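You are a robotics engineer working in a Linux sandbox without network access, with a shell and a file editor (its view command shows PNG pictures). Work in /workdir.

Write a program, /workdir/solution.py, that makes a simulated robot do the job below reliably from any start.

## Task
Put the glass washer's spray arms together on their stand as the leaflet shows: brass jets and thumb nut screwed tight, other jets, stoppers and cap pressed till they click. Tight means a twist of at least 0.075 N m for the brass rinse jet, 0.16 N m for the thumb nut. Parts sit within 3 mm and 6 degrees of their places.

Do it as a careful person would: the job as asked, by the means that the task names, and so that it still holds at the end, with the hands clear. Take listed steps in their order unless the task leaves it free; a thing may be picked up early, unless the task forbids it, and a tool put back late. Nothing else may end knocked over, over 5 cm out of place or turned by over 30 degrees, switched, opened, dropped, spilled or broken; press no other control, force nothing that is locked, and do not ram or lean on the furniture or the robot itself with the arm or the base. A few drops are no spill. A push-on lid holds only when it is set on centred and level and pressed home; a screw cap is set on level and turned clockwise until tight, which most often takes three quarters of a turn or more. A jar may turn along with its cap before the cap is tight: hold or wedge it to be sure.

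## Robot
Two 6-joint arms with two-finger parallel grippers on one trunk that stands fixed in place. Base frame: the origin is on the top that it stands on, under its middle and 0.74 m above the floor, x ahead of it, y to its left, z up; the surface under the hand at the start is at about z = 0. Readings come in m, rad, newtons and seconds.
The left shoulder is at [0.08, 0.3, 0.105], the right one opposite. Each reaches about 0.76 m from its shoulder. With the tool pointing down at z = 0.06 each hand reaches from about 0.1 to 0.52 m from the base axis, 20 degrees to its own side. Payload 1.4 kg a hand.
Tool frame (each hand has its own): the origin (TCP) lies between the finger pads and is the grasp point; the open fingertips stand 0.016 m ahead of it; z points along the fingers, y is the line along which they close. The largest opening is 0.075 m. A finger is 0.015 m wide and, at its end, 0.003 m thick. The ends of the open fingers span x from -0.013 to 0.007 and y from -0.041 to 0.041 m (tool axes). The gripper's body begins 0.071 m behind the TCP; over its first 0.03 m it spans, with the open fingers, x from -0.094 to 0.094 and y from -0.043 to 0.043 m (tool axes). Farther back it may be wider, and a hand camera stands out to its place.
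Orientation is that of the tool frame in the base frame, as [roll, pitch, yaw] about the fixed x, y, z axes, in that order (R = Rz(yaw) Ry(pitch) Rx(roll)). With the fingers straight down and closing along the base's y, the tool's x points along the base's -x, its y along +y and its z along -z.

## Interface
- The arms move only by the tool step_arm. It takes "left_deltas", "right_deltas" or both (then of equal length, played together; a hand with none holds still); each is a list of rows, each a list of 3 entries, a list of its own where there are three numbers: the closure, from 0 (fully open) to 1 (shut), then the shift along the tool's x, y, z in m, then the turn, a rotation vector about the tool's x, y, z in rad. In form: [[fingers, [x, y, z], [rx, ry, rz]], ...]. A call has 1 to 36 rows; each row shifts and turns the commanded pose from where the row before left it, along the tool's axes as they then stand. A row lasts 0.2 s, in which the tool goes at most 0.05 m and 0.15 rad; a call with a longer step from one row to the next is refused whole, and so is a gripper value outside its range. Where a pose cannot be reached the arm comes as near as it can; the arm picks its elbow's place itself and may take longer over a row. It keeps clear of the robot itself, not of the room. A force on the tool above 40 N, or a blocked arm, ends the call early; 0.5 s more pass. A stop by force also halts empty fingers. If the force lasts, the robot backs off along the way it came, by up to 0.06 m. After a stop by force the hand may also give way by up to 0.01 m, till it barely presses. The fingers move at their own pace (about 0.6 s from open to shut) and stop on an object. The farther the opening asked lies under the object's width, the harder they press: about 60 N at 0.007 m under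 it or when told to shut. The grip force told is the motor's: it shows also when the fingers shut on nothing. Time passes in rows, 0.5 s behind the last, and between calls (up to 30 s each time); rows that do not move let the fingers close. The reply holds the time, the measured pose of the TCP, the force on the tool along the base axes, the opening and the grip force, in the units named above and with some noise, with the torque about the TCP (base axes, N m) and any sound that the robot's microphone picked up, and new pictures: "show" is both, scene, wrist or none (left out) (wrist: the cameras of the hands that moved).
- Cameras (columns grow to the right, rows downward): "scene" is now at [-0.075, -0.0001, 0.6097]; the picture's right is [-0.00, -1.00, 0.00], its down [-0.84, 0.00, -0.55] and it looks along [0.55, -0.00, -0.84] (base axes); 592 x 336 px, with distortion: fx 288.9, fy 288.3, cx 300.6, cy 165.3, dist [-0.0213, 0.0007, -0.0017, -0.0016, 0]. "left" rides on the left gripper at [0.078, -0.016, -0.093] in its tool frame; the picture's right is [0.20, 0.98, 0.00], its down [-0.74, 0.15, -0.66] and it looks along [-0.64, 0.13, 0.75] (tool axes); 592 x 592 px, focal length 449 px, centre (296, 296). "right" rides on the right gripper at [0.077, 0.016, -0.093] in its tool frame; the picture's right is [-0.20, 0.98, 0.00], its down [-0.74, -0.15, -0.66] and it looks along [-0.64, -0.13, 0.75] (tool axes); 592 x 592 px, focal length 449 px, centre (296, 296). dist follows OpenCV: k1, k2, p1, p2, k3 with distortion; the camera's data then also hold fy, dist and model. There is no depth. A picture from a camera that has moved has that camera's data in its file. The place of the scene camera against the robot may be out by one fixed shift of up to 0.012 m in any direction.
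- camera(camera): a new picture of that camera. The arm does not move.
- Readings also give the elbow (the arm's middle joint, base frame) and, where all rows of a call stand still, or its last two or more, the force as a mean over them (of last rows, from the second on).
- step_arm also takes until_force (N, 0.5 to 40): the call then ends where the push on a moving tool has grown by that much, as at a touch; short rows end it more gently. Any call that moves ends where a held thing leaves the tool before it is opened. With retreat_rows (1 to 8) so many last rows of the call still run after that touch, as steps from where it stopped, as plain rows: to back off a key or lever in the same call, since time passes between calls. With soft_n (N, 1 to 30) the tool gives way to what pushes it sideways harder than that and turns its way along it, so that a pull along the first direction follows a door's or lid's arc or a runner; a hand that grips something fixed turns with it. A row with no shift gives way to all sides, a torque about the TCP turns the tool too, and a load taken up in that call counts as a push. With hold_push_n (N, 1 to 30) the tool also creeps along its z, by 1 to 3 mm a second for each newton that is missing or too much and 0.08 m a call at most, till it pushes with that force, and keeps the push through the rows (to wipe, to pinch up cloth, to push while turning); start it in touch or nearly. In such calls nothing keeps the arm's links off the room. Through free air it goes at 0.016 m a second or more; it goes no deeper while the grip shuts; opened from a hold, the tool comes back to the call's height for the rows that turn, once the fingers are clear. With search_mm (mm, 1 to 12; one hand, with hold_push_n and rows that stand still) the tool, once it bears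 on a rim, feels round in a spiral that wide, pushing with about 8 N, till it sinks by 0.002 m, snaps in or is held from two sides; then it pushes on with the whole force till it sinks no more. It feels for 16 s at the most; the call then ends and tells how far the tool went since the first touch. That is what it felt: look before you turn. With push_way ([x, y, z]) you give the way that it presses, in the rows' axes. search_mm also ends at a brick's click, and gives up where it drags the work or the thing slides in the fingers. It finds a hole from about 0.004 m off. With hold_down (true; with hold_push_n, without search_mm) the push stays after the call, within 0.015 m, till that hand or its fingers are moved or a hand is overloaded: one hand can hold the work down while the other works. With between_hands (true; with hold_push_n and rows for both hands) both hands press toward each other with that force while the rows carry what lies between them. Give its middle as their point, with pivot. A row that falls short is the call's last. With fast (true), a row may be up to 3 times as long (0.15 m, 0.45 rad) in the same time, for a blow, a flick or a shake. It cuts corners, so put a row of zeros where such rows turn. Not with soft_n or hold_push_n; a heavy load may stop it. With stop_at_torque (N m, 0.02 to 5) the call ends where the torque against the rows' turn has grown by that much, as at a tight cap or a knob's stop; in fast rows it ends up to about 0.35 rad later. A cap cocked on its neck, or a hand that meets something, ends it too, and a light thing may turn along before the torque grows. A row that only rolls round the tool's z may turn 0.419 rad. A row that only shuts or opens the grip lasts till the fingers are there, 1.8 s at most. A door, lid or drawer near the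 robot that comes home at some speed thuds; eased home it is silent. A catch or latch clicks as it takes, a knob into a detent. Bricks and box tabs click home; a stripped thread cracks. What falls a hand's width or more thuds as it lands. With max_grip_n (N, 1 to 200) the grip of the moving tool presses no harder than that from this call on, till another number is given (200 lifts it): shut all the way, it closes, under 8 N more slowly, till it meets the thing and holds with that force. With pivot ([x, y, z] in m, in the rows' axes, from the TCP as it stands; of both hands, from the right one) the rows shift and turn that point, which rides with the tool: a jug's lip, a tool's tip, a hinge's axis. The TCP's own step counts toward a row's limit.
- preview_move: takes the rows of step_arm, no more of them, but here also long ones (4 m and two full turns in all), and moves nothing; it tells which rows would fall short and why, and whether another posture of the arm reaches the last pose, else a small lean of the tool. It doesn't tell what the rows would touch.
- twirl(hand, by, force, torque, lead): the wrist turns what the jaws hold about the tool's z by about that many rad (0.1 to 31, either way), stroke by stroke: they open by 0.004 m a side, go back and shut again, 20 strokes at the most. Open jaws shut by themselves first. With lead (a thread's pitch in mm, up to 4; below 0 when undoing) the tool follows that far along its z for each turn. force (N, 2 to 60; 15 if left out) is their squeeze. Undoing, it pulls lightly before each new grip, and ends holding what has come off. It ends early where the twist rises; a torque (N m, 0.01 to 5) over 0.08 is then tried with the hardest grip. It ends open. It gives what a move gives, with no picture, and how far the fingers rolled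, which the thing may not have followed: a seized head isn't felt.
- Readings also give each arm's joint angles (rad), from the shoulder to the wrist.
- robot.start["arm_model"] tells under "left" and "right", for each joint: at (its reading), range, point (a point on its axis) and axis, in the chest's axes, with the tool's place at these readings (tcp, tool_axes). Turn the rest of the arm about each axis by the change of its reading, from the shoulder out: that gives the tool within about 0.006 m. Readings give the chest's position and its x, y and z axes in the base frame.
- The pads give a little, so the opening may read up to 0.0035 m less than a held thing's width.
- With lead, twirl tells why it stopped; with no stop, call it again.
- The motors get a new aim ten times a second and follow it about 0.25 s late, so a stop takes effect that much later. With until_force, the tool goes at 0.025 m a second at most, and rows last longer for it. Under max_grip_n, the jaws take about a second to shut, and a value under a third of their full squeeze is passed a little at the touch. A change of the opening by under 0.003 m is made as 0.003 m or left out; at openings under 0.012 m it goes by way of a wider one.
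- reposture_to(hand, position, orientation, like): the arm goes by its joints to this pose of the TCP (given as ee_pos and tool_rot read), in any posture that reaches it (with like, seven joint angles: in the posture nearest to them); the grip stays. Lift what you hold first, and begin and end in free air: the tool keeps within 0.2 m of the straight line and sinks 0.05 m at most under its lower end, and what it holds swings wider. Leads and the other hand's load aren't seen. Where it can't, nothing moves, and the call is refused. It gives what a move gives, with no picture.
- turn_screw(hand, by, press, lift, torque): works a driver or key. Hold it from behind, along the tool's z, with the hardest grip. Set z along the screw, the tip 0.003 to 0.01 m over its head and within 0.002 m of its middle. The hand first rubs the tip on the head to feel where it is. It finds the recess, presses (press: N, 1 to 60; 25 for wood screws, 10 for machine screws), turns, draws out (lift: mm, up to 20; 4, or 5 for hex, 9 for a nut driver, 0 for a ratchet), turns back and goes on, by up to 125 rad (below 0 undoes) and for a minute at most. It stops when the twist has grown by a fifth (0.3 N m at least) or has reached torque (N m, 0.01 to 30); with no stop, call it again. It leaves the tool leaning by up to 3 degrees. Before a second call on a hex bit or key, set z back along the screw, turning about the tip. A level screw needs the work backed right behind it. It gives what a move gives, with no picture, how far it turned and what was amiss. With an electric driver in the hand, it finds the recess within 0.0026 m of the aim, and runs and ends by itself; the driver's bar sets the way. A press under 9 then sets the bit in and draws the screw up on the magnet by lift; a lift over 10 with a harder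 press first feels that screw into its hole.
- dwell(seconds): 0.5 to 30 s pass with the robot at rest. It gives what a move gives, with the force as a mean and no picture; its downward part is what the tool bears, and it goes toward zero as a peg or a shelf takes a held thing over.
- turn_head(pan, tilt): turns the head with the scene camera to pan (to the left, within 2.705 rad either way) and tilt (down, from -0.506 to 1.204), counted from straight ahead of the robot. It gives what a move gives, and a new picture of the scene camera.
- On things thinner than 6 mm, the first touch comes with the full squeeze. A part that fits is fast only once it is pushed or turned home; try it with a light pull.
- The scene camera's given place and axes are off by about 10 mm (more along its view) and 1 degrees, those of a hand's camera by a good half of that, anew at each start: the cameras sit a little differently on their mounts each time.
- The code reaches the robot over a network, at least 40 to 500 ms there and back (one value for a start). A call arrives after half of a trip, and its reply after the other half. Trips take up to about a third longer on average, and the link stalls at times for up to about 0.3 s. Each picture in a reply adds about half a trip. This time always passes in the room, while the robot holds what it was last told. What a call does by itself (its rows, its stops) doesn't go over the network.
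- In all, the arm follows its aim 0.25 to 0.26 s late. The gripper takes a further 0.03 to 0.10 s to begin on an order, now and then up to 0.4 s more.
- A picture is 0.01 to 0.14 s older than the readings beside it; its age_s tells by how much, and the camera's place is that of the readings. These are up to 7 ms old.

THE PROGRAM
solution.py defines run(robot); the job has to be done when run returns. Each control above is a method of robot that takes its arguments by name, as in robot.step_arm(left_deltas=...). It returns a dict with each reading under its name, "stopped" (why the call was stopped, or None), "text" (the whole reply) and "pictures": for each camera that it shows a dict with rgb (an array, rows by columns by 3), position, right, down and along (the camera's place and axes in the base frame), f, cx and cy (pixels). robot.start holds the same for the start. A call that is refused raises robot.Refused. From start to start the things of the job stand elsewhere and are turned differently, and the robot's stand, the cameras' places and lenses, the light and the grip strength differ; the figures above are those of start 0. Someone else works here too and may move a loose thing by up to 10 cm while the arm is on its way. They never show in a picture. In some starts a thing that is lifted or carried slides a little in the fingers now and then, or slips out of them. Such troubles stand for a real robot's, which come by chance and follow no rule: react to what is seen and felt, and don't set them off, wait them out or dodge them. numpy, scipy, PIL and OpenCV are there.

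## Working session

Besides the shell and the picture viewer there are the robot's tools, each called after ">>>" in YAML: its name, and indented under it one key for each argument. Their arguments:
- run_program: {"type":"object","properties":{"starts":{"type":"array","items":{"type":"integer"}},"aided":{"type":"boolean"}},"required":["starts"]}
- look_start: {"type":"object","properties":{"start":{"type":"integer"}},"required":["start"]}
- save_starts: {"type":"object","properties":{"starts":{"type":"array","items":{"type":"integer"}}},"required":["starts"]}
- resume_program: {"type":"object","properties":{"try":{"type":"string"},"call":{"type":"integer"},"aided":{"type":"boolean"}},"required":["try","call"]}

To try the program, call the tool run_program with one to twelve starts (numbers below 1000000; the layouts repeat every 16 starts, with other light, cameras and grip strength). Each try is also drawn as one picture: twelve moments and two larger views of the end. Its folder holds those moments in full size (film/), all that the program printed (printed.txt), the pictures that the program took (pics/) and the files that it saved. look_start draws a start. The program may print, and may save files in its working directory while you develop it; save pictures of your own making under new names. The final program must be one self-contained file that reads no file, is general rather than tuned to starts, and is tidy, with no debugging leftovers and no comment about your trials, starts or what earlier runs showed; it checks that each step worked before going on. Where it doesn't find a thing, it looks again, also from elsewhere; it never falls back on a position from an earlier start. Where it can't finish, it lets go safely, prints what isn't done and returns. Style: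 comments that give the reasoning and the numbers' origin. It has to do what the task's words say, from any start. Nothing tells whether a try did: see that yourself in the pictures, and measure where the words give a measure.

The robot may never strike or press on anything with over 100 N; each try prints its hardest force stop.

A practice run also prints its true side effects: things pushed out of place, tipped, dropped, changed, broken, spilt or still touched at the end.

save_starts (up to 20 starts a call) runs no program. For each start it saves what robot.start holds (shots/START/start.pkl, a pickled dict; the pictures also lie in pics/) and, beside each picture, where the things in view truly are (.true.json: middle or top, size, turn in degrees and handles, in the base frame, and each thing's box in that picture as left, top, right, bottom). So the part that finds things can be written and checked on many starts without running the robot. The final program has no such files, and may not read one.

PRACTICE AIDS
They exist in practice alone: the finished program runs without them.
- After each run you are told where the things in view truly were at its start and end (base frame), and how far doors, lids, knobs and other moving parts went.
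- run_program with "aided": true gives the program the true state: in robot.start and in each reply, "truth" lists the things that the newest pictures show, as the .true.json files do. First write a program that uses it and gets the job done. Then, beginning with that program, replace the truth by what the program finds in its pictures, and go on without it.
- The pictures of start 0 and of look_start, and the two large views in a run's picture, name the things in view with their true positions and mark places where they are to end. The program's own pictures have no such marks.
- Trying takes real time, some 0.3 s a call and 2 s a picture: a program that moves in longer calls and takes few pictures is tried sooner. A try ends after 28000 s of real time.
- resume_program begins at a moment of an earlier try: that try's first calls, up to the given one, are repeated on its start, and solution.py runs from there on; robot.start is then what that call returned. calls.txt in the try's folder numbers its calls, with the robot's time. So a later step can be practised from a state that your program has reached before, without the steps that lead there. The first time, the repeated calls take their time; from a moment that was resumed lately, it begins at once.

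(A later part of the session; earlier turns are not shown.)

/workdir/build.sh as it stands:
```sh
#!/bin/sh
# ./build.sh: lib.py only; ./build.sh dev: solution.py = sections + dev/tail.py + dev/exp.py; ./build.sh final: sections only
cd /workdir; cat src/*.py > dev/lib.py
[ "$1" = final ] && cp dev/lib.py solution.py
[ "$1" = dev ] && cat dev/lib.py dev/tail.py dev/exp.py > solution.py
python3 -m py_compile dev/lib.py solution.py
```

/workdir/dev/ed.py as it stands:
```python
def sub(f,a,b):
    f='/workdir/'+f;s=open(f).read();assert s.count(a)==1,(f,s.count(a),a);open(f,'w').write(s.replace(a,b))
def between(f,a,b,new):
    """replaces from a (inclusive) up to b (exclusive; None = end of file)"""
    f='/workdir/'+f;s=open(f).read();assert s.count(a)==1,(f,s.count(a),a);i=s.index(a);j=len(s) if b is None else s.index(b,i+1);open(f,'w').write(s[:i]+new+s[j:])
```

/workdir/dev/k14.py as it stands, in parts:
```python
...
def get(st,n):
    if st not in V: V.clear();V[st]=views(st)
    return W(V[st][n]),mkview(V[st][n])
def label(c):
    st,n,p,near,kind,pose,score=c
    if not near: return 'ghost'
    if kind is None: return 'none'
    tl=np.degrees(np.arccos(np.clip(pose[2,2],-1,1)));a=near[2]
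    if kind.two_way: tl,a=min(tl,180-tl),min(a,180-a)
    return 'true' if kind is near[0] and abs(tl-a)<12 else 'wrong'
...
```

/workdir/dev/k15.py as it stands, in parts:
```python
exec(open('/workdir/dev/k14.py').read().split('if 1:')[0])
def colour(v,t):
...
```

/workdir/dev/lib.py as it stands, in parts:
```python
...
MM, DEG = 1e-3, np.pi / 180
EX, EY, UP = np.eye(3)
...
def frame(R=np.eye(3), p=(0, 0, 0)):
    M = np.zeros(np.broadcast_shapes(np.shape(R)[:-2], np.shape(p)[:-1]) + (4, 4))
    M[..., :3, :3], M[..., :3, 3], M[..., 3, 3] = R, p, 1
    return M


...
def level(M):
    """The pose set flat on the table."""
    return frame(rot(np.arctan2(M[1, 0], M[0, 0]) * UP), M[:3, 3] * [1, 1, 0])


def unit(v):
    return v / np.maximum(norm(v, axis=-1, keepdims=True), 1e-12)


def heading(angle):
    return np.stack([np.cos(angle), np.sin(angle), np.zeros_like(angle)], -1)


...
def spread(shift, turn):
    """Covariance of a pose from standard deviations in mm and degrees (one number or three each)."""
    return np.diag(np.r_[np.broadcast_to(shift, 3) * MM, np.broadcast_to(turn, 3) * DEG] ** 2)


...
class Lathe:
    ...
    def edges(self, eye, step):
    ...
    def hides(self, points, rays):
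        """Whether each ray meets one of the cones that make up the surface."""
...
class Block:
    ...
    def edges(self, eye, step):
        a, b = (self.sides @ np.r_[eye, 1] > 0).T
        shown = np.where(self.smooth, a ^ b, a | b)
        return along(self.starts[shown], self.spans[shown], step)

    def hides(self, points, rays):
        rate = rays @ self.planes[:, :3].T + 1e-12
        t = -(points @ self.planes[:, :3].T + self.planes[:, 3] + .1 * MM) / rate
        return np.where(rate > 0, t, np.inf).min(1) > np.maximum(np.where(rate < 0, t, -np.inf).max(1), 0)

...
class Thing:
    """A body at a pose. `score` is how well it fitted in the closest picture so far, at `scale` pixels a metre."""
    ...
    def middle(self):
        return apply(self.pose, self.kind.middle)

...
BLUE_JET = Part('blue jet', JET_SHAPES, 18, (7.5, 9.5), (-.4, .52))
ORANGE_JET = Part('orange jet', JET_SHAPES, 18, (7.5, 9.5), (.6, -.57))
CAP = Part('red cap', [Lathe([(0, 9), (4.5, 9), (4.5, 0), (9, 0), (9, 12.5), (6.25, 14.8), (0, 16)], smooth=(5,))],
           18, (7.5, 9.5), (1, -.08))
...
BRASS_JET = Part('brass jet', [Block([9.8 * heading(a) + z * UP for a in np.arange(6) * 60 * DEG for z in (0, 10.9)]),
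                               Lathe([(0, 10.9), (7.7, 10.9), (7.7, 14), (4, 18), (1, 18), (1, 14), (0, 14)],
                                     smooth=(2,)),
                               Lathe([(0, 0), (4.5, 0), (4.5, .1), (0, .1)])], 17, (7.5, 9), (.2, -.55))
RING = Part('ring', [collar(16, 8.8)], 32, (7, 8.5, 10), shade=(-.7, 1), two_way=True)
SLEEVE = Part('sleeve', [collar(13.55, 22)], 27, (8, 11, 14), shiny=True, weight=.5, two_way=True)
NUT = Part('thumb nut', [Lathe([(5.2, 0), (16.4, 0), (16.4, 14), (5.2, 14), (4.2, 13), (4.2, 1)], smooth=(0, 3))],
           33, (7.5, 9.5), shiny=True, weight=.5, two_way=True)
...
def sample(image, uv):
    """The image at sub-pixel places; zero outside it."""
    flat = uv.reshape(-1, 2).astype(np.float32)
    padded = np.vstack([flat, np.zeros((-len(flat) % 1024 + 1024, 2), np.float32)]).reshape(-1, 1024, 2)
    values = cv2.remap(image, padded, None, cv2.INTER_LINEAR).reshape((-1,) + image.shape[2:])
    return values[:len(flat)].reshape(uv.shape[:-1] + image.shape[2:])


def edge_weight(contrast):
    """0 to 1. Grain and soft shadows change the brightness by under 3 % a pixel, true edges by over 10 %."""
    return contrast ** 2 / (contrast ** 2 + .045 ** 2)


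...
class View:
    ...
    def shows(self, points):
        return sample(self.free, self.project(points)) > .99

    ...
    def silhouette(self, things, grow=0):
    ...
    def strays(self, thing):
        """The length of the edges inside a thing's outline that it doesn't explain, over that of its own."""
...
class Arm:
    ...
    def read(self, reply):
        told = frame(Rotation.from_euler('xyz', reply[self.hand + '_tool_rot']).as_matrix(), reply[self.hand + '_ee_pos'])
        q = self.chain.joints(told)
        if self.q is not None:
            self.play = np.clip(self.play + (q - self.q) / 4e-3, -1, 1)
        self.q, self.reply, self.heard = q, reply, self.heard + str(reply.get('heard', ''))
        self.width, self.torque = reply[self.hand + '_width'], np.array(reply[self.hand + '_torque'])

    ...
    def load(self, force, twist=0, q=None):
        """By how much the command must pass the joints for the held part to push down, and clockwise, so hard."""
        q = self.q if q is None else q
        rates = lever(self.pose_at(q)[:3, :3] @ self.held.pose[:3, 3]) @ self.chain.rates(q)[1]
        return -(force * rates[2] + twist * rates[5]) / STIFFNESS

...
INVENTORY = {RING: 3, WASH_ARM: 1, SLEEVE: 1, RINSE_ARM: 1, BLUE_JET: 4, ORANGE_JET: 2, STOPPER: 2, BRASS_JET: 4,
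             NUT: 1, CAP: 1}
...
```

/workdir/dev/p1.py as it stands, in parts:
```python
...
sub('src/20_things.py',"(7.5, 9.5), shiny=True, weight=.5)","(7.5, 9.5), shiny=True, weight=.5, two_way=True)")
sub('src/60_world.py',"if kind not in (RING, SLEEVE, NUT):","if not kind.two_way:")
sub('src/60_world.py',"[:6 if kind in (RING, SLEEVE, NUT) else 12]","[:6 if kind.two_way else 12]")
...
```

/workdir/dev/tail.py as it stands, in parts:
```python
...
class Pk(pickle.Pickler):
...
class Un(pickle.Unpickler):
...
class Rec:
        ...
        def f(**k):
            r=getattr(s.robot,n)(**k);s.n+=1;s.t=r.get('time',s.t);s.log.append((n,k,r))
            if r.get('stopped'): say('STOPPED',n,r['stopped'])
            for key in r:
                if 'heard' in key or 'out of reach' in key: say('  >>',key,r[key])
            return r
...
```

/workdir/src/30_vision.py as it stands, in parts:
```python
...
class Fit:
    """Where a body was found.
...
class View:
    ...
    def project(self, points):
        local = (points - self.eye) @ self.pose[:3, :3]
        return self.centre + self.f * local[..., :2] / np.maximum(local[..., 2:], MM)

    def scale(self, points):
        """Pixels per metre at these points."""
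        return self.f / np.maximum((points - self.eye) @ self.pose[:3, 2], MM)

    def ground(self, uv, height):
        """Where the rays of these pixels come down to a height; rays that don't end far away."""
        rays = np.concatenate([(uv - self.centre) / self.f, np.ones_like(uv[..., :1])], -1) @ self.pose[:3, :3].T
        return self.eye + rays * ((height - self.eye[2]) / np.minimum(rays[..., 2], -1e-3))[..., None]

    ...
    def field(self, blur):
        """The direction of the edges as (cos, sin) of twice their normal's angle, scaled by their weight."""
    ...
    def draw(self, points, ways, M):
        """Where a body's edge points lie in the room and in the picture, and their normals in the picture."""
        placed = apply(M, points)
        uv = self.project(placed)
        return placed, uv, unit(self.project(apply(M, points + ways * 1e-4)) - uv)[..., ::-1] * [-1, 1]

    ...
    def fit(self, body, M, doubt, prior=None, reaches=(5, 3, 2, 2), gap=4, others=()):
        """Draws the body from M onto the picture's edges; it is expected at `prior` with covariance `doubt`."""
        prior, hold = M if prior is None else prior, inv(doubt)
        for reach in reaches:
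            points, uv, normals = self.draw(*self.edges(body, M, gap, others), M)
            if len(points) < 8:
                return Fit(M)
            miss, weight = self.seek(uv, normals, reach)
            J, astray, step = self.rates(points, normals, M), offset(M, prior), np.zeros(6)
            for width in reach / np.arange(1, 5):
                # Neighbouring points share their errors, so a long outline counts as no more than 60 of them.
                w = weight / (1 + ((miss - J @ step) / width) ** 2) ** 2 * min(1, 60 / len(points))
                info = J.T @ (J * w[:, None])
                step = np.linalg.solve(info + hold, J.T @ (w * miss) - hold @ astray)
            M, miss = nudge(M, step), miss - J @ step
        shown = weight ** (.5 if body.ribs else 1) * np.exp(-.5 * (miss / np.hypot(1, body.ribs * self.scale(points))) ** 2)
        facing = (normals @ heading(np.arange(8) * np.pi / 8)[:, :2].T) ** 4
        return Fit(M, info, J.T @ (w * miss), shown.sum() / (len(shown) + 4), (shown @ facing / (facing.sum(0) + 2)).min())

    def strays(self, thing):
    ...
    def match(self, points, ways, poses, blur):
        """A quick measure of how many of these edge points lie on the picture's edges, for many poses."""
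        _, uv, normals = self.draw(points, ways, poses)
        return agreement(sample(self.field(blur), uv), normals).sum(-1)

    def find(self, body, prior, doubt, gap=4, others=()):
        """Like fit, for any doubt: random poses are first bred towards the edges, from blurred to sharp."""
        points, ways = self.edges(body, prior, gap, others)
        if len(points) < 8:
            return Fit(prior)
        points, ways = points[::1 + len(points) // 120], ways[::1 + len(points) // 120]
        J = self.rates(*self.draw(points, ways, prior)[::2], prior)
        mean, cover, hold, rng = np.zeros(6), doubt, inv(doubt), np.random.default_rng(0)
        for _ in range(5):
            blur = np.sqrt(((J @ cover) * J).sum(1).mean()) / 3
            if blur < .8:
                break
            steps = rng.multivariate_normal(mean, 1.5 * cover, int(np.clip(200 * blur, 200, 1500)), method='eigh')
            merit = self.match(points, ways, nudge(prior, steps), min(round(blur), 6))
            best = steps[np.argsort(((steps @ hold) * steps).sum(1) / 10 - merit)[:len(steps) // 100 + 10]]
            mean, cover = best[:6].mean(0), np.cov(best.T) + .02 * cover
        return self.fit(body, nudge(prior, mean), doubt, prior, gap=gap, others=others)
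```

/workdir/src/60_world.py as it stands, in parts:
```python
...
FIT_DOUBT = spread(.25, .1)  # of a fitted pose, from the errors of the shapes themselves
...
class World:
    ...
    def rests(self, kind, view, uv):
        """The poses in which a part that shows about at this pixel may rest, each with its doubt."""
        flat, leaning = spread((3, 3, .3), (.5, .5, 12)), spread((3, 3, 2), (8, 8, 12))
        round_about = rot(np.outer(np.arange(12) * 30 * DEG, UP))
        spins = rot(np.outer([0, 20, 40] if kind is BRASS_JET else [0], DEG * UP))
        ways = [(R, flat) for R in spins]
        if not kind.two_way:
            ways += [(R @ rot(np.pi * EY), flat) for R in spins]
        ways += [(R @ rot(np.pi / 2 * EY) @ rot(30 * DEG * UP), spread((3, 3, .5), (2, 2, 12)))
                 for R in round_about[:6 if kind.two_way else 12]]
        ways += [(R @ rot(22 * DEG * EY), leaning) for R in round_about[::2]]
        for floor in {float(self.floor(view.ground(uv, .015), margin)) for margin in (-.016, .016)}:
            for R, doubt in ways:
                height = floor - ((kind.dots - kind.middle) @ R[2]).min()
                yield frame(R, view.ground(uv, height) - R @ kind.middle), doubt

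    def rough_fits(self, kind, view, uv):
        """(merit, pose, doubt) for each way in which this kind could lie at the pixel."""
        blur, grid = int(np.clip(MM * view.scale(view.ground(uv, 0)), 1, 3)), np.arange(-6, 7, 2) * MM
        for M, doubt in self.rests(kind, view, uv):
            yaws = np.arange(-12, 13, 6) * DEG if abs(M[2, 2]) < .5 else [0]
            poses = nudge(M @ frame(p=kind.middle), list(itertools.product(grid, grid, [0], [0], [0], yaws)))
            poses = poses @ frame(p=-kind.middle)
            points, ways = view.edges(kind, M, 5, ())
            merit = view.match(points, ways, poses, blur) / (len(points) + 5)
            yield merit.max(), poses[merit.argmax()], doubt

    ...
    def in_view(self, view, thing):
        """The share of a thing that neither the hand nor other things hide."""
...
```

View /workdir/tmp/m1.png

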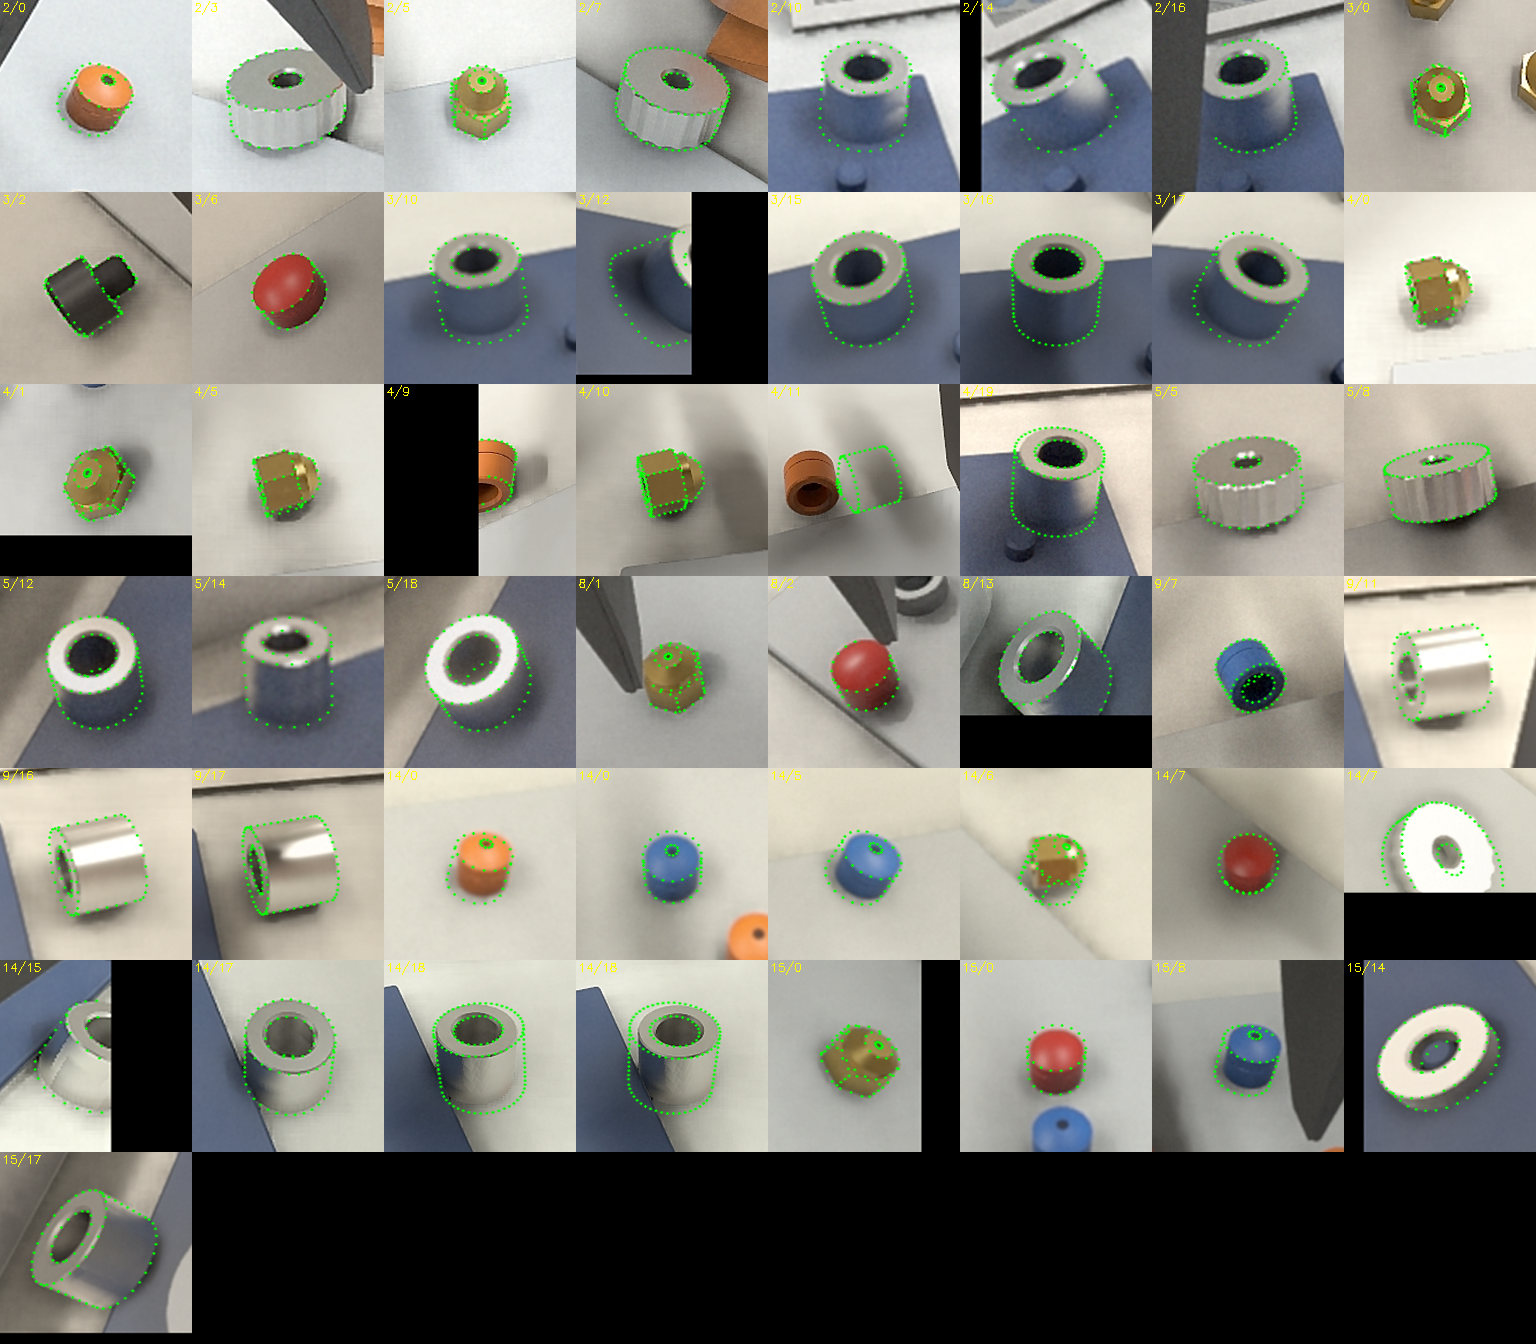

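```bash
cd /workdir/dev; python3 - <<'E'
from ed import *
sub('src/30_vision.py',"""    def find(self, body, prior""",'''    def cover(self, points, ways, poses, slack):
        """Like match, but a point counts once if any edge of its direction lies within `slack` pixels of it."""
        if ('cover', slack) not in self.fields:
            planes = np.maximum(self.field(0) @ heading(np.arange(8) * np.pi / 4)[:, :2].T.astype(np.float32), 0) ** 3
            disc = cv2.getStructuringElement(cv2.MORPH_ELLIPSE, (2 * slack + 1,) * 2)
            self.fields['cover', slack] = cv2.blur(cv2.dilate(planes, disc), (3, 3))
        _, uv, normals = self.draw(points, ways, poses)
        u, v = np.moveaxis(np.clip(uv + .5, 0, np.subtract(self.free.shape[::-1], 1)).astype(int), -1, 0)
        plane = np.round(np.arctan2(normals[..., 1], normals[..., 0]) * 8 / np.pi).astype(int) % 8
        return self.fields['cover', slack][v, u, plane].sum(-1)

    def find(self, body, prior''')
sub('src/30_vision.py',"""        return Fit(M, info, J.T @ (w * miss), shown.sum() / (len(shown) + 4), (shown @ facing / (facing.sum(0) + 2)).min())
""","""        fit = Fit(M, info, J.T @ (w * miss), shown.sum() / (len(shown) + 4), (shown @ facing / (facing.sum(0) + 2)).min())
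        fit.uv, fit.normals, fit.shown = uv, normals, shown
        return fit
""")
sub('src/60_world.py',"""        blur, grid = int(np.clip(MM * view.scale(view.ground(uv, 0)), 1, 3)), np.arange(-6, 7, 2) * MM
""","""        slack, grid = int(np.clip(.7 * MM * view.scale(view.ground(uv, 0)), 0, 3)), np.arange(-6, 7, 2) * MM
""")
sub('src/60_world.py',"merit = view.match(points, ways, poses, blur) / (len(points) + 5)","merit = view.cover(points, ways, poses, slack) / (len(points) + 5)")
sub('src/60_world.py',"yaws = np.arange(-12, 13, 6) * DEG if","yaws = np.arange(-10, 11, 10) * DEG if")
sub('src/60_world.py',"""                height = floor - ((kind.dots - kind.middle) @ R[2]).min()
                yield frame(R, view.ground(uv, height) - R @ kind.middle), doubt""","""                half = -((kind.dots - kind.middle) @ R[2]).min()  # what looks roundest is its middle or its top
                yield frame(R, view.ground(uv, floor + 1.5 * half) - half / 2 * UP - R @ kind.middle), doubt""")
E
cd ..; ./build.sh; cd dev; cat > k16.py <<'E'
exec(open('/workdir/dev/k14.py').read().split('if 1:')[0])
last=None;rows=[]
for c in C:
    st,n,p,near,kind,pose,score=c
    if not near or (st,n,near[0],tuple(near[1]))==last or label(c)=='true' and score>.5 and near[2]<5: continue
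    last=st,n,near[0],tuple(near[1]);w,v=get(st,n);kind=near[0]
    if w.in_view(v,Thing(kind,frame(p=p*[1,1,0])))<.8: continue
    uv=v.project(p);t0=time.time()
    R=sorted(w.rough_fits(kind,v,uv),key=lambda e:-e[0]);t1=time.time()
    def ok(M):
        tl=np.degrees(np.arccos(np.clip(M[2,2],-1,1)));a=near[2]
        if kind.two_way: tl,a=min(tl,180-tl),min(a,180-a)
        return abs(tl-a)<12
    unsure=w.cover*np.outer(*[[0,0,1,1,1,0]]*2)+FIT_DOUBT
    F=[v.find(kind,M,d+unsure,3) for m,M,d in R[:8]];good=[i for i,f in enumerate(F) if ok(f.pose)];best=max([F[i].score for i in good],default=0)
    i=next((i for i in good if F[i].score>best-.04),9);rows.append((i,best))
    if i>2 or best<.45: print('%d/%d'%(st,n),kind.name,'t%d'%near[2],'sc %d'%v.scale(p),'#%d'%i,'best %.2f'%best,'rough',' '.join('%.2f/%d'%(m,np.degrees(np.arccos(np.clip(M[2,2],-1,1)))) for m,M,d in R[:6]),'%.2fs'%(t1-t0))
print(np.bincount([r[0] for r in rows]))
E
time python3 k16.py
```

```text
2/0 orange jet t0 sc 1771 #0 best 0.44 rough 0.58/0 0.50/89 0.48/89 0.48/89 0.47/89 0.46/180 0.45s
2/3 thumb nut t24 sc 1921 #4 best 0.69 rough 0.34/21 0.33/21 0.32/21 0.32/89 0.31/21 0.30/22 0.29s
2/10 sleeve t0 sc 1385 #4 best 0.19 rough 0.12/89 0.11/89 0.11/89 0.11/22 0.11/0 0.10/21 0.18s
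2/14 sleeve t0 sc 1397 #2 best 0.37 rough 0.19/89 0.16/21 0.16/21 0.15/21 0.15/0 0.14/89 0.18s
2/15 sleeve t0 sc 1686 #3 best 0.68 rough 0.51/0 0.48/0 0.38/21 0.38/21 0.37/22 0.37/22 0.23s
2/16 sleeve t0 sc 1963 #7 best 0.47 rough 0.20/21 0.19/89 0.19/89 0.18/21 0.16/21 0.15/89 0.22s
3/6 red cap t0 sc 2368 #6 best 0.51 rough 0.52/0 0.48/21 0.39/89 0.39/89 0.38/180 0.38/22 0.34s
3/10 sleeve t0 sc 1437 #7 best 0.11 rough 0.09/22 0.09/21 0.07/89 0.07/21 0.07/89 0.07/89 0.26s
3/12 sleeve t0 sc 2267 #7 best 0.16 rough 0.12/89 0.12/21 0.12/21 0.12/21 0.11/89 0.11/21 0.25s
3/17 sleeve t0 sc 1699 #6 best 0.52 rough 0.13/21 0.13/89 0.12/22 0.12/0 0.12/21 0.11/21 0.24s
4/2 thumb nut t23 sc 1671 #3 best 0.66 rough 0.31/21 0.31/21 0.30/21 0.29/21 0.29/22 0.29/22 0.33s
4/9 blue jet t180 sc 2864 #9 best 0.00 rough 0.31/89 0.26/89 0.26/89 0.26/89 0.26/0 0.25/89 0.46s
4/10 brass jet t90 sc 2871 #7 best 0.58 rough 0.30/89 0.28/89 0.26/89 0.26/179 0.26/89 0.25/180 0.41s
4/11 orange jet t90 sc 2728 #7 best 0.73 rough 0.25/89 0.24/89 0.22/89 0.19/89 0.15/89 0.15/89 0.47s
4/16 sleeve t0 sc 1479 #7 best 0.48 rough 0.33/89 0.31/89 0.18/89 0.17/22 0.17/89 0.16/22 0.31s
4/17 sleeve t0 sc 1447 #6 best 0.58 rough 0.23/89 0.20/89 0.19/21 0.19/21 0.16/21 0.15/21 0.31s
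4/19 sleeve t0 sc 2462 #4 best 0.16 rough 0.19/89 0.16/21 0.15/89 0.15/21 0.15/0 0.14/21 0.27s
5/0 thumb nut t26 sc 1327 #0 best 0.38 rough 0.20/21 0.19/21 0.17/0 0.17/21 0.17/22 0.17/22 0.31s
5/8 thumb nut t26 sc 2453 #6 best 0.42 rough 0.24/0 0.20/0 0.19/21 0.18/89 0.18/22 0.17/89 0.34s
5/9 thumb nut t26 sc 2449 #5 best 0.49 rough 0.23/0 0.19/0 0.18/21 0.18/21 0.18/21 0.18/21 0.31s
5/14 sleeve t0 sc 1195 #4 best 0.48 rough 0.18/89 0.14/21 0.11/21 0.11/89 0.10/22 0.10/89 0.21s
5/18 sleeve t0 sc 2059 #3 best 0.56 rough 0.67/22 0.63/22 0.59/0 0.58/0 0.49/21 0.48/21 0.31s
8/2 red cap t0 sc 1804 #7 best 0.76 rough 0.46/22 0.43/89 0.43/22 0.42/89 0.42/89 0.41/0 0.35s
9/8 blue jet t0 sc 2828 #4 best 0.81 rough 0.49/0 0.40/89 0.35/89 0.35/89 0.35/21 0.35/180 0.29s
9/11 sleeve t90 sc 1347 #0 best 0.33 rough 0.21/89 0.18/21 0.17/21 0.17/89 0.17/89 0.16/89 0.15s
9/16 sleeve t90 sc 1652 #0 best 0.34 rough 0.38/89 0.31/21 0.31/21 0.30/21 0.29/89 0.26/0 0.16s
9/17 sleeve t90 sc 2437 #0 best 0.26 rough 0.32/89 0.25/21 0.20/0 0.18/21 0.18/89 0.18/89 0.23s
14/0 orange jet t0 sc 1489 #0 best 0.42 rough 0.45/0 0.37/89 0.36/89 0.35/180 0.35/89 0.34/89 0.28s
14/0 blue jet t0 sc 1741 #0 best 0.42 rough 0.61/0 0.51/180 0.49/21 0.48/89 0.45/89 0.44/89 0.22s
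14/1 thumb nut t0 sc 1958 #3 best 0.54 rough 0.39/0 0.36/21 0.35/21 0.32/21 0.31/22 0.31/21 0.26s
14/2 thumb nut t0 sc 1956 #5 best 0.45 rough 0.30/0 0.28/21 0.27/21 0.23/22 0.22/21 0.21/21 0.16s
14/5 blue jet t0 sc 1880 #5 best 0.47 rough 0.48/0 0.42/89 0.42/180 0.42/89 0.41/89 0.41/21 0.19s
14/6 brass jet t90 sc 1839 #0 best 0.30 rough 0.41/89 0.39/89 0.39/21 0.39/89 0.38/21 0.38/89 0.38s
14/7 red cap t0 sc 2478 #1 best 0.38 rough 0.47/21 0.45/0 0.41/21 0.36/89 0.33/89 0.33/180 0.20s
14/7 thumb nut t0 sc 3344 #1 best 0.38 rough 0.35/21 0.34/0 0.33/22 0.31/21 0.30/21 0.29/21 0.23s
14/8 blue jet t0 sc 1623 #5 best 0.25 rough 0.31/89 0.30/89 0.25/180 0.24/22 0.23/21 0.23/0 0.18s
14/9 brass jet t90 sc 2375 #0 best 0.44 rough 0.45/89 0.38/89 0.32/89 0.31/89 0.30/89 0.30/89 0.37s
14/15 sleeve t0 sc 1589 #9 best 0.00 rough 0.23/89 0.22/89 0.19/89 0.19/89 0.18/89 0.17/89 0.37s
14/18 sleeve t0 sc 2834 #2 best 0.28 rough 0.17/89 0.16/89 0.11/21 0.11/89 0.11/21 0.10/89 0.33s
15/3 thumb nut t0 sc 1853 #3 best 0.57 rough 0.19/0 0.19/21 0.19/21 0.18/21 0.18/21 0.17/0 0.29s
15/8 blue jet t0 sc 2136 #0 best 0.42 rough 0.56/0 0.39/89 0.39/89 0.38/89 0.38/21 0.38/180 0.23s
15/13 sleeve t29 sc 1180 #2 best 0.13 rough 0.18/89 0.17/22 0.17/22 0.17/89 0.16/89 0.16/89 0.20s
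15/17 sleeve t29 sc 2244 #2 best 0.31 rough 0.30/89 0.28/89 0.25/22 0.22/22 0.21/0 0.20/21 0.30s
[67 10  8  5  5  4  4  7  0  2]
real	1m24.983s
user	1m22.684s
sys	0m2.409s
```

```bash
cd /workdir/dev; cat > k17.py <<'E'
# all refined candidates (every kind and class) at true parts and at ghosts, for choosing the merit
exec(open('/workdir/dev/k14.py').read().split('if 1:')[0])
last=None;out=[];part=int(sys.argv[1])
for c in C:
    st,n,p,near,kind,pose,score=c
    if (st in (2,3,4,5))!=part: continue
    ghost=not near and kind in (NUT,SLEEVE,RING) and abs(pose[2,2])<.95 and score>.3 and (abs(pose[2,2])<.8 or p[0]>.55)
    if not ghost and (not near or (st,n,near[0],tuple(near[1]))==last): continue
    w,v=get(st,n)
    if near:
        last=st,n,near[0],tuple(near[1])
        if w.in_view(v,Thing(near[0],frame(p=p*[1,1,0])))<.8: continue
    unsure=w.cover*np.outer(*[[0,0,1,1,1,0]]*2)+FIT_DOUBT+spread((0,0,1.5),0);fits=[]
    if near:
        uv=v.project(p);R=sorted(w.rough_fits(near[0],v,uv),key=lambda e:-e[0])
        F=[v.find(near[0],M,d+unsure,3) for m,M,d in R[:10]];f=max(F,key=lambda f:f.score);fits+=[(near[0],f) for f in F];p=Thing(near[0],f.pose).middle
    uv=v.project(p);hue=np.median(sample(v.colours,uv+np.mgrid[-2:3,-2:3].T*2.5*MM*v.scale(p)),(0,1))[:2]
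    for k in INVENTORY:
        if not k.long and norm(hue-k.hue)<k.hue_range+.17:
            fits+=[(k,v.find(k,M,d+unsure,3)) for m,M,d in sorted(w.rough_fits(k,v,uv),key=lambda e:-e[0])[:3]]
    if ghost: fits.append((kind,v.fit(kind,pose,spread(.5,.5),gap=3)))
    out.append((st,n,near,[(k,f) for k,f in fits if f.score>.3]))
with open('/workdir/tmp/fits%d.pkl'%part,'wb') as g: Pk(g).dump(out)
print(len(out))
E
time (python3 k17.py 0 & python3 k17.py 1; wait); python3 - <<'E'
import pickle,collections
T=pickle.load(open('/workdir/tmp/truth.pkl','rb'));S=collections.defaultdict(set)
for k,t in T.items():
    if t['tilt']==0: S[k[1]].add(tuple(t['size']))
print({k:v for k,v in S.items() if 'jet' in k or 'nut' in k or 'sleeve' in k})
E
```

```text
114
120
real	3m6.460s
user	6m2.598s
sys	0m4.436s
Traceback (most recent call last):
  File "<stdin>", line 4, in <module>
KeyError: 'tilt'
```

```bash
cd /workdir/dev; python3 - <<'E'
import pickle,collections
T=pickle.load(open('/workdir/tmp/truth.pkl','rb'));S=collections.defaultdict(set)
for k,t in T.items():
    if t.get('tilt')==0: S[k[1]].add(tuple(t['size']))
print({k:v for k,v in S.items() if 'jet' in k or 'nut' in k or 'sleeve' in k})
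E
cat > k18.py <<'E'
exec(open('/workdir/dev/k14.py').read().split('if 1:')[0])
D=sum([Un(open('/workdir/tmp/fits%d.pkl'%x,'rb')).load() for x in (1,0)],[]);rows=[]
def colour(v,t):
    dots=t.dots;dots=dots[v.shows(dots)&~t.hides(dots+unit(v.eye-dots)*MM,v.eye)]
    if len(dots)<10: return np.ones(3)*9
    inner=np.argsort(norm(v.project(dots)-v.project(t.middle),axis=1))[:len(dots)*2//3]
    return np.median(sample(v.colours,v.project(dots[inner])),0)
def sharp(v):
    if not hasattr(v,'sh'):
        def g(im): return np.sqrt(sum((cv2.Sobel(im,cv2.CV_32F,*d)/8)**2 for d in ((1,0),(0,1))).sum(2))
        v.sh=edge_weight(np.maximum(g(v.smooth)-g(cv2.GaussianBlur(v.smooth,(0,0),2.5)),0)*1.5/(v.smooth.mean(2)+25))*v.free
    return v.sh
for i,(st,n,near,fits) in enumerate(D):
    w,v=get(st,n);seen=[]
    for k,f in sorted(fits,key=lambda e:-e[1].score):
        t=Thing(k,f.pose);tl=np.degrees(np.arccos(np.clip(f.pose[2,2],-1,1)))
        if any(k is k2 and f.pose[:3,2]@ax>.985 for k2,ax in seen): continue
        seen.append((k,f.pose[:3,2]));col=colour(v,t)
        if norm(col[:2]-k.hue)>k.hue_range or not k.shade[0]<col[2]<k.shade[1]: continue
        lab='ghost'
        if near:
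            a=near[2]
            if k.two_way: tl,a=min(tl,180-tl),min(a,180-a)
            lab='true' if k is near[0] and abs(tl-a)<12 else 'wrong'
        wt=1/np.array([len(x) for x in cKDTree(f.uv).query_ball_point(f.uv,2.2)]);s2=(f.shown*wt).sum()/(wt.sum()+4)
        facing=(f.normals@heading(np.arange(8)*np.pi/8)[:,:2].T)**4*wt[:,None];ar2=(f.shown@facing/(facing.sum(0)+2)).min()
        outw=f.normals*np.sign(((f.uv-v.project(t.middle))*f.normals).sum(1))[:,None];fs=np.maximum(outw@heading(np.arange(12)*np.pi/6)[:,:2].T,0)**4*wt[:,None]
        sg=np.sort((f.shown@fs+.4*s2*2)/(fs.sum(0)+2))
        own=v.draw(*v.edges(k,t.pose,1.5,()),t.pose)[1];ins=np.argwhere(v.silhouette([t]))[::3,::-1];ins=ins[cKDTree(own).query(ins)[0]>2.5+2*k.ribs*v.scale(t.middle)]
        ss=(sharp(v)[ins[:,1],ins[:,0]]**2).sum()/(1.5*len(own))
        rows.append(dict(i=i,st=st,n=n,lab=lab,kind=k.name,tl=tl,true=near and (near[0].name,near[2]),score=f.score,ar=f.all_round,s2=s2,ar2=ar2,sg=sg[0],sg3=sg[:3].mean(),strays=v.strays(t),ss=ss,scale=v.scale(t.middle),col=col))
pickle.dump(rows,open('/workdir/tmp/rows.pkl','wb'))
E
time python3 k18.py; cat > k19.py <<'E'
import pickle,numpy as np,collections
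rows=pickle.load(open('/workdir/tmp/rows.pkl','rb'));S=collections.defaultdict(list)
for r in rows: S[r['i']].append(r)
def ev(expr,show=0):
    tr=[];gh=[];bad=[];marg=[]
    for i,R in S.items():
        m=[(eval(expr,dict(r,np=np)),r) for r in R];best=lambda l:max([e for e in m if e[1]['lab']==l],key=lambda e:e[0],default=(None,None))
        t,g,w=best('true'),best('ghost'),best('wrong')
        if g[1]: gh.append(g[0])
        if t[1] and t[1]['score']>.4:
            tr.append(t[0])
            if w[1]:
                marg.append(t[0]-w[0])
                if w[0]>t[0]: bad.append((t,w))
    tr,gh=np.array(tr),np.array(gh);th=np.percentile(gh,97)
    print('%-42s true p5 %.2f p15 %.2f p50 %.2f | ghost p50 %.2f p90 %.2f max %.2f | true above ghost97 %.2f | wrong wins %d/%d margin p10 %.2f'%(expr,*np.percentile(tr,[5,15,50]),*np.percentile(gh,[50,90,100]),(tr>th).mean(),len(bad),len(tr),np.percentile(marg,10)))
    if show:
        for t,w in bad: print('   ',t[1]['st'],t[1]['n'],t[1]['true'],'%.2f'%t[0],'->',w[1]['kind'],'%d %.2f'%(w[1]['tl'],w[0]))
if __name__=='__main__':
  for e in ['(score+2*ar)/3-.5*strays','(s2+2*ar2)/3-.5*strays','(s2+2*ar2)/3-.5*ss','(s2+2*ar2)/3-.25*ss','(s2+2*ar2)/3','(s2+sg)/2','(s2+sg)/2-.25*ss','(s2+sg)/2-.5*ss','(s2+2*sg)/3-.25*ss','(s2+2*sg3)/3-.25*ss','sg3-.25*ss','sg-.25*ss','(s2+2*sg)/3-.2*strays','sg3-.2*strays','(score+2*sg)/3-.2*strays']: ev(e)
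E
python3 k19.py
```

```text
{'spacer sleeve': {(0.027, 0.027, 0.022)}, 'drive jet': {(0.018, 0.018, 0.017)}, 'brass rinse jet': {(0.017, 0.02, 0.018)}, 'jet board': {(0.26, 0.3, 0.019)}, 'wash jet': {(0.018, 0.018, 0.017)}, 'thumb nut': {(0.034, 0.034, 0.014)}}
(score+2*ar)/3-.5*strays                   true p5 0.25 p15 0.37 p50 0.55 | ghost p50 0.39 p90 0.52 max 0.57 | true above ghost97 0.53 | wrong wins 6/159 margin p10 0.08
(s2+2*ar2)/3-.5*strays                     true p5 0.25 p15 0.38 p50 0.55 | ghost p50 0.39 p90 0.49 max 0.60 | true above ghost97 0.43 | wrong wins 7/159 margin p10 0.09
(s2+2*ar2)/3-.5*ss                         true p5 0.32 p15 0.44 p50 0.59 | ghost p50 0.39 p90 0.49 max 0.61 | true above ghost97 0.55 | wrong wins 2/159 margin p10 0.09
(s2+2*ar2)/3-.25*ss                        true p5 0.37 p15 0.46 p50 0.61 | ghost p50 0.41 p90 0.50 max 0.62 | true above ghost97 0.61 | wrong wins 2/159 margin p10 0.09
(s2+2*ar2)/3                               true p5 0.42 p15 0.49 p50 0.63 | ghost p50 0.41 p90 0.51 max 0.63 | true above ghost97 0.62 | wrong wins 3/159 margin p10 0.07
(s2+sg)/2                                  true p5 0.36 p15 0.46 p50 0.61 | ghost p50 0.26 p90 0.39 max 0.63 | true above ghost97 0.82 | wrong wins 7/160 margin p10 0.05
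(s2+sg)/2-.25*ss                           true p5 0.29 p15 0.42 p50 0.59 | ghost p50 0.26 p90 0.36 max 0.62 | true above ghost97 0.84 | wrong wins 6/160 margin p10 0.07
(s2+sg)/2-.5*ss                            true p5 0.26 p15 0.42 p50 0.56 | ghost p50 0.25 p90 0.36 max 0.61 | true above ghost97 0.84 | wrong wins 4/159 margin p10 0.10
(s2+2*sg)/3-.25*ss                         true p5 0.25 p15 0.39 p50 0.55 | ghost p50 0.19 p90 0.28 max 0.58 | true above ghost97 0.89 | wrong wins 5/159 margin p10 0.07
(s2+2*sg3)/3-.25*ss                        true p5 0.27 p15 0.42 p50 0.57 | ghost p50 0.21 p90 0.36 max 0.60 | true above ghost97 0.89 | wrong wins 5/159 margin p10 0.09
sg3-.25*ss                                 true p5 0.22 p15 0.36 p50 0.53 | ghost p50 0.10 p90 0.19 max 0.53 | true above ghost97 0.92 | wrong wins 7/158 margin p10 0.07
sg-.25*ss                                  true p5 0.16 p15 0.32 p50 0.50 | ghost p50 0.08 p90 0.13 max 0.50 | true above ghost97 0.93 | wrong wins 8/158 margin p10 0.06
(s2+2*sg)/3-.2*strays                      true p5 0.21 p15 0.38 p50 0.54 | ghost p50 0.19 p90 0.29 max 0.55 | true above ghost97 0.89 | wrong wins 7/160 margin p10 0.09
sg3-.2*strays                              true p5 0.19 p15 0.35 p50 0.52 | ghost p50 0.10 p90 0.20 max 0.50 | true above ghost97 0.92 | wrong wins 7/158 margin p10 0.08
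(score+2*sg)/3-.2*strays                   true p5 0.23 p15 0.37 p50 0.54 | ghost p50 0.23 p90 0.31 max 0.56 | true above ghost97 0.86 | wrong wins 8/160 margin p10 0.08
real	0m53.792s
user	0m52.118s
sys	0m1.819s
```

```bash
cd /workdir/dev; python3 - <<'E'
from k19 import *
for e in ['(s2+ar2+sg)/3-.4*ss','(score+ar+sg)/3-.4*ss','(score+sg3)/2-.4*ss','(score+2*sg3)/3-.4*ss','(score+1.5*sg3)/2.5-.5*ss','(score+sg)/2-.5*ss','(score+ar+2*sg)/4-.5*ss']: ev(e)
ev('(score+ar+sg)/3-.4*ss',1)
e='(score+ar+sg)/3-.4*ss'
print(sorted([(round(eval(e,dict(r)),2),r['st'],r['n'],r['kind'],int(r['tl'])) for r in rows if r['lab']=='ghost'])[::-1][:12])
L=[max([(round(eval(e,dict(r)),2),r['st'],r['n'],r['kind'],int(r['tl']),int(r['scale']),round(r['score'],2),round(r['sg'],2),round(r['ss'],2)) for r in R if r['lab']=='true'],default=None) for R in S.values()]
for x in sorted(x for x in L if x and x[5]>1500)[:24]: print(*x)
E
```

```text
(s2+ar2+sg)/3-.4*ss                        true p5 0.27 p15 0.43 p50 0.58 | ghost p50 0.30 p90 0.39 max 0.60 | true above ghost97 0.86 | wrong wins 3/159 margin p10 0.09
(score+ar+sg)/3-.4*ss                      true p5 0.27 p15 0.41 p50 0.57 | ghost p50 0.31 p90 0.42 max 0.59 | true above ghost97 0.82 | wrong wins 4/159 margin p10 0.09
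(score+sg3)/2-.4*ss                        true p5 0.27 p15 0.43 p50 0.58 | ghost p50 0.32 p90 0.44 max 0.65 | true above ghost97 0.74 | wrong wins 5/160 margin p10 0.09
(score+2*sg3)/3-.4*ss                      true p5 0.25 p15 0.40 p50 0.56 | ghost p50 0.24 p90 0.35 max 0.61 | true above ghost97 0.84 | wrong wins 4/159 margin p10 0.10
(score+1.5*sg3)/2.5-.5*ss                  true p5 0.24 p15 0.40 p50 0.56 | ghost p50 0.27 p90 0.39 max 0.62 | true above ghost97 0.79 | wrong wins 4/159 margin p10 0.10
(score+sg)/2-.5*ss                         true p5 0.24 p15 0.40 p50 0.57 | ghost p50 0.31 p90 0.40 max 0.63 | true above ghost97 0.79 | wrong wins 4/159 margin p10 0.10
(score+ar+2*sg)/4-.5*ss                    true p5 0.22 p15 0.38 p50 0.54 | ghost p50 0.25 p90 0.33 max 0.57 | true above ghost97 0.86 | wrong wins 4/159 margin p10 0.10
(score+ar+sg)/3-.4*ss                      true p5 0.27 p15 0.41 p50 0.57 | ghost p50 0.31 p90 0.42 max 0.59 | true above ghost97 0.82 | wrong wins 4/159 margin p10 0.09
    3 6 ('red cap', 0) 0.20 -> red cap 23 0.22
    14 0 ('orange jet', 0) 0.24 -> orange jet 24 0.26
    14 0 ('blue jet', 0) 0.26 -> blue jet 19 0.36
    15 8 ('blue jet', 0) 0.20 -> blue jet 89 0.23
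[(np.float64(0.59), 2, 0, 'thumb nut', 63), (np.float64(0.44), 4, 0, 'thumb nut', 66), (np.float64(0.43), 9, 6, 'thumb nut', 30), (np.float64(0.43), 3, 0, 'thumb nut', 66), (np.float64(0.42), 15, 6, 'thumb nut', 31), (np.float64(0.42), 9, 3, 'thumb nut', 87), (np.float64(0.42), 3, 6, 'thumb nut', 31), (np.float64(0.4), 8, 10, 'thumb nut', 84), (np.float64(0.4), 4, 6, 'thumb nut', 30), (np.float64(0.39), 9, 8, 'thumb nut', 82), (np.float64(0.39), 8, 10, 'thumb nut', 84), (np.float64(0.38), 5, 3, 'thumb nut', 88)]
0.16 5 8 thumb nut 28 2556 0.38 0.1 0.25
0.16 14 7 thumb nut 0 3380 0.38 0.07 0.26
0.18 14 7 red cap 0 2465 0.39 0.11 0.17
0.19 9 17 sleeve 88 2318 0.38 0.18 0.25
0.2 3 6 red cap 8 2420 0.52 0.1 0.35
0.2 15 8 blue jet 0 2132 0.43 0.11 0.19
0.24 14 5 blue jet 8 1907 0.47 0.16 0.22
0.25 4 9 orange jet 89 3376 0.62 0.21 0.5
0.26 5 9 thumb nut 34 2491 0.62 0.21 0.52
0.26 14 0 blue jet 11 1772 0.41 0.23 0.16
0.27 14 18 sleeve 0 2607 0.46 0.26 0.18
0.29 15 0 red cap 0 1628 0.52 0.11 0.19
0.3 2 0 orange jet 10 1813 0.52 0.21 0.2
0.31 9 8 blue jet 89 1878 0.46 0.17 0.1
0.33 9 7 blue jet 90 2496 0.57 0.24 0.26
0.33 9 16 sleeve 89 1612 0.49 0.39 0.25
0.35 14 9 brass jet 89 2252 0.44 0.3 0.08
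0.37 4 5 brass jet 89 1721 0.47 0.34 0.06
0.37 14 2 thumb nut 9 2003 0.45 0.31 0.04
0.38 14 1 blue jet 0 1828 0.58 0.2 0.09
0.4 5 1 brass jet 0 2292 0.5 0.33 0.04
0.4 8 1 brass jet 0 1731 0.54 0.24 0.03
0.41 2 16 sleeve 0 1962 0.62 0.32 0.17
0.41 14 1 thumb nut 11 2019 0.54 0.36 0.06
```

```bash
cd /workdir/dev; cat > k20.py <<'E'
exec(open('/workdir/dev/k14.py').read().split('if 1:')[0])
D=sum([Un(open('/workdir/tmp/fits%d.pkl'%x,'rb')).load() for x in (1,0)],[]);res={}
for st,n,near,fits in D:
    if not near or near[2]>1 or near[0] not in (BLUE_JET,ORANGE_JET,CAP,BRASS_JET): continue
    F=[f for k,f in fits if k is near[0]]
    if not F: continue
    w,v=get(st,n);f=max(F,key=lambda f:f.score);t=Thing(near[0],f.pose);uv=v.project(t.middle);out=[]
    for dz in range(-24,17,8):
        M=frame(level(f.pose)[:3,:3],v.ground(uv,near[1][2]+dz*MM)-t.kind.middle);g=v.fit(t.kind,M,spread((8,8,8),(1,1,20)),gap=3);out.append((g.score,Thing(t.kind,g.pose).middle[2]-near[1][2]))
    s,dz=max(out);res.setdefault((st,n),[]).append('%s %.2f>%.2f %d'%(t.kind.name[:3],f.score,s,dz*1000))
for k,x in res.items(): print(k,' | '.join(x))
E
python3 k20.py
```

```text
(2, 0) ora 0.52>0.84 -16
(2, 2) red 0.83>0.81 -7 | blu 0.83>0.85 -5 | blu 0.82>0.84 -3 | blu 0.68>0.79 -8
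(2, 5) bra 0.64>0.64 -11
(3, 0) bra 0.53>0.69 -8
(3, 2) blu 0.79>0.80 -6
(3, 6) red 0.52>0.86 -15
(4, 0) blu 0.84>0.88 -5
(4, 1) red 0.85>0.87 -4 | ora 0.85>0.89 -7 | bra 0.63>0.66 -4
(4, 2) bra 0.64>0.64 0 | blu 0.85>0.86 -2
(4, 3) bra 0.68>0.70 -2
(5, 0) blu 0.73>0.84 -7 | red 0.77>0.81 -1
(5, 1) bra 0.63>0.65 -3 | bra 0.50>0.61 -7
(5, 2) blu 0.72>0.75 -7
(5, 7) bra 0.54>0.54 0
(8, 0) blu 0.80>0.81 -2 | blu 0.80>0.82 -6
(8, 1) ora 0.84>0.85 -1 | blu 0.82>0.81 0 | bra 0.54>0.54 0
(8, 2) blu 0.86>0.86 -1 | blu 0.82>0.83 -2 | red 0.76>0.76 -1
(8, 3) bra 0.74>0.74 1 | blu 0.87>0.86 0
(8, 8) red 0.87>0.87 0 | blu 0.86>0.86 0
(8, 9) blu 0.89>0.89 0
(9, 2) bra 0.53>0.55 -6
(9, 3) bra 0.63>0.63 -2
(9, 8) blu 0.85>0.89 -8
(14, 0) ora 0.43>0.80 -21 | blu 0.46>0.81 -19
(14, 1) blu 0.58>0.79 -15
(14, 2) ora 0.61>0.77 -18
(14, 5) blu 0.47>0.82 -22
(14, 7) red 0.68>0.76 -19
(14, 8) blu 0.70>0.79 -6
(15, 0) bra 0.52>0.55 -6 | red 0.52>0.82 -18
(15, 2) red 0.71>0.79 -8
(15, 7) bra 0.60>0.64 -7
(15, 8) blu 0.43>0.80 -14
```

```bash
cd /workdir; grep -h "at grasp" runs/027_start*/log.txt | sed 's/.*at grasp //; s/ \[.*//' | tr '\n' ';' | cut -c1-2500; echo; for s in 0 3 4 8; do grep -h "look" runs/027_start$s/log.txt | sed 's/.*d=\[//; s/\].*//' | awk '{if(NR>6 && ($3>2.5||$3<-2.5)) printf "%d:%s ",NR,$3}'; echo; done
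```

```text
ring(364,135,12 t0 s0.68);wash arm(322,337,32 t0 s0.57);blue jet(448,-373,16 t0 s0.74);blue jet(411,-504,16 t0 s0.76);blue jet(241,-373,16 t0 s0.78);blue jet(255,-318,16 t0 s0.76);orange jet(300,-538,8 t0 s0.57);orange jet(259,-450,16 t0 s0.74);stopper(351,-469,18 t0 s0.60);stopper(415,-423,18 t0 s0.63);sleeve(360,300,18 t0 s0.51);ring(272,382,12 t0 s0.73);rinse arm(262,221,21 t0 s0.35);brass jet(256,-409,17 t0 s0.67);brass jet(259,-522,16 t0 s0.59);brass jet(311,-413,17 t0 s0.62);brass jet(290,-341,17 t0 s0.53);ring(329,194,12 t0 s0.73);thumb nut(157,-373,12 t26 s0.60);red cap(376,-274,14 t1 s0.64);ring(301,183,12 t1 s0.76);wash arm(326,333,32 t1 s0.49);blue jet(276,-389,16 t0 s0.82);blue jet(417,-529,16 t1 s0.78);blue jet(354,-395,16 t0 s0.80);blue jet(514,-469,8 t90 s0.78);orange jet(247,-525,16 t0 s0.76);orange jet(236,-307,17 t0 s0.79);stopper(205,-368,21 t0 s0.86);ring(166,241,13 t1 s0.58);wash arm(316,344,32 t0 s0.43);blue jet(325,-359,16 t0 s0.83);blue jet(339,-312,16 t0 s0.85);ring(314,115,12 t0 s0.81);wash arm(325,288,32 t1 s0.54);blue jet(327,-357,16 t0 s0.78);blue jet(410,-533,16 t0 s0.80);blue jet(267,-438,16 t0 s0.83);blue jet(195,-453,16 t0 s0.81);orange jet(384,-349,16 t0 s0.80);orange jet(265,-400,16 t0 s0.76);stopper(190,-497,18 t0 s0.71);

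12:3.4 
7:3.3 9:-5.1 13:3.7 21:-3.1 
7:2.8 9:-7.1 24:-4. 
18:4.7 
```

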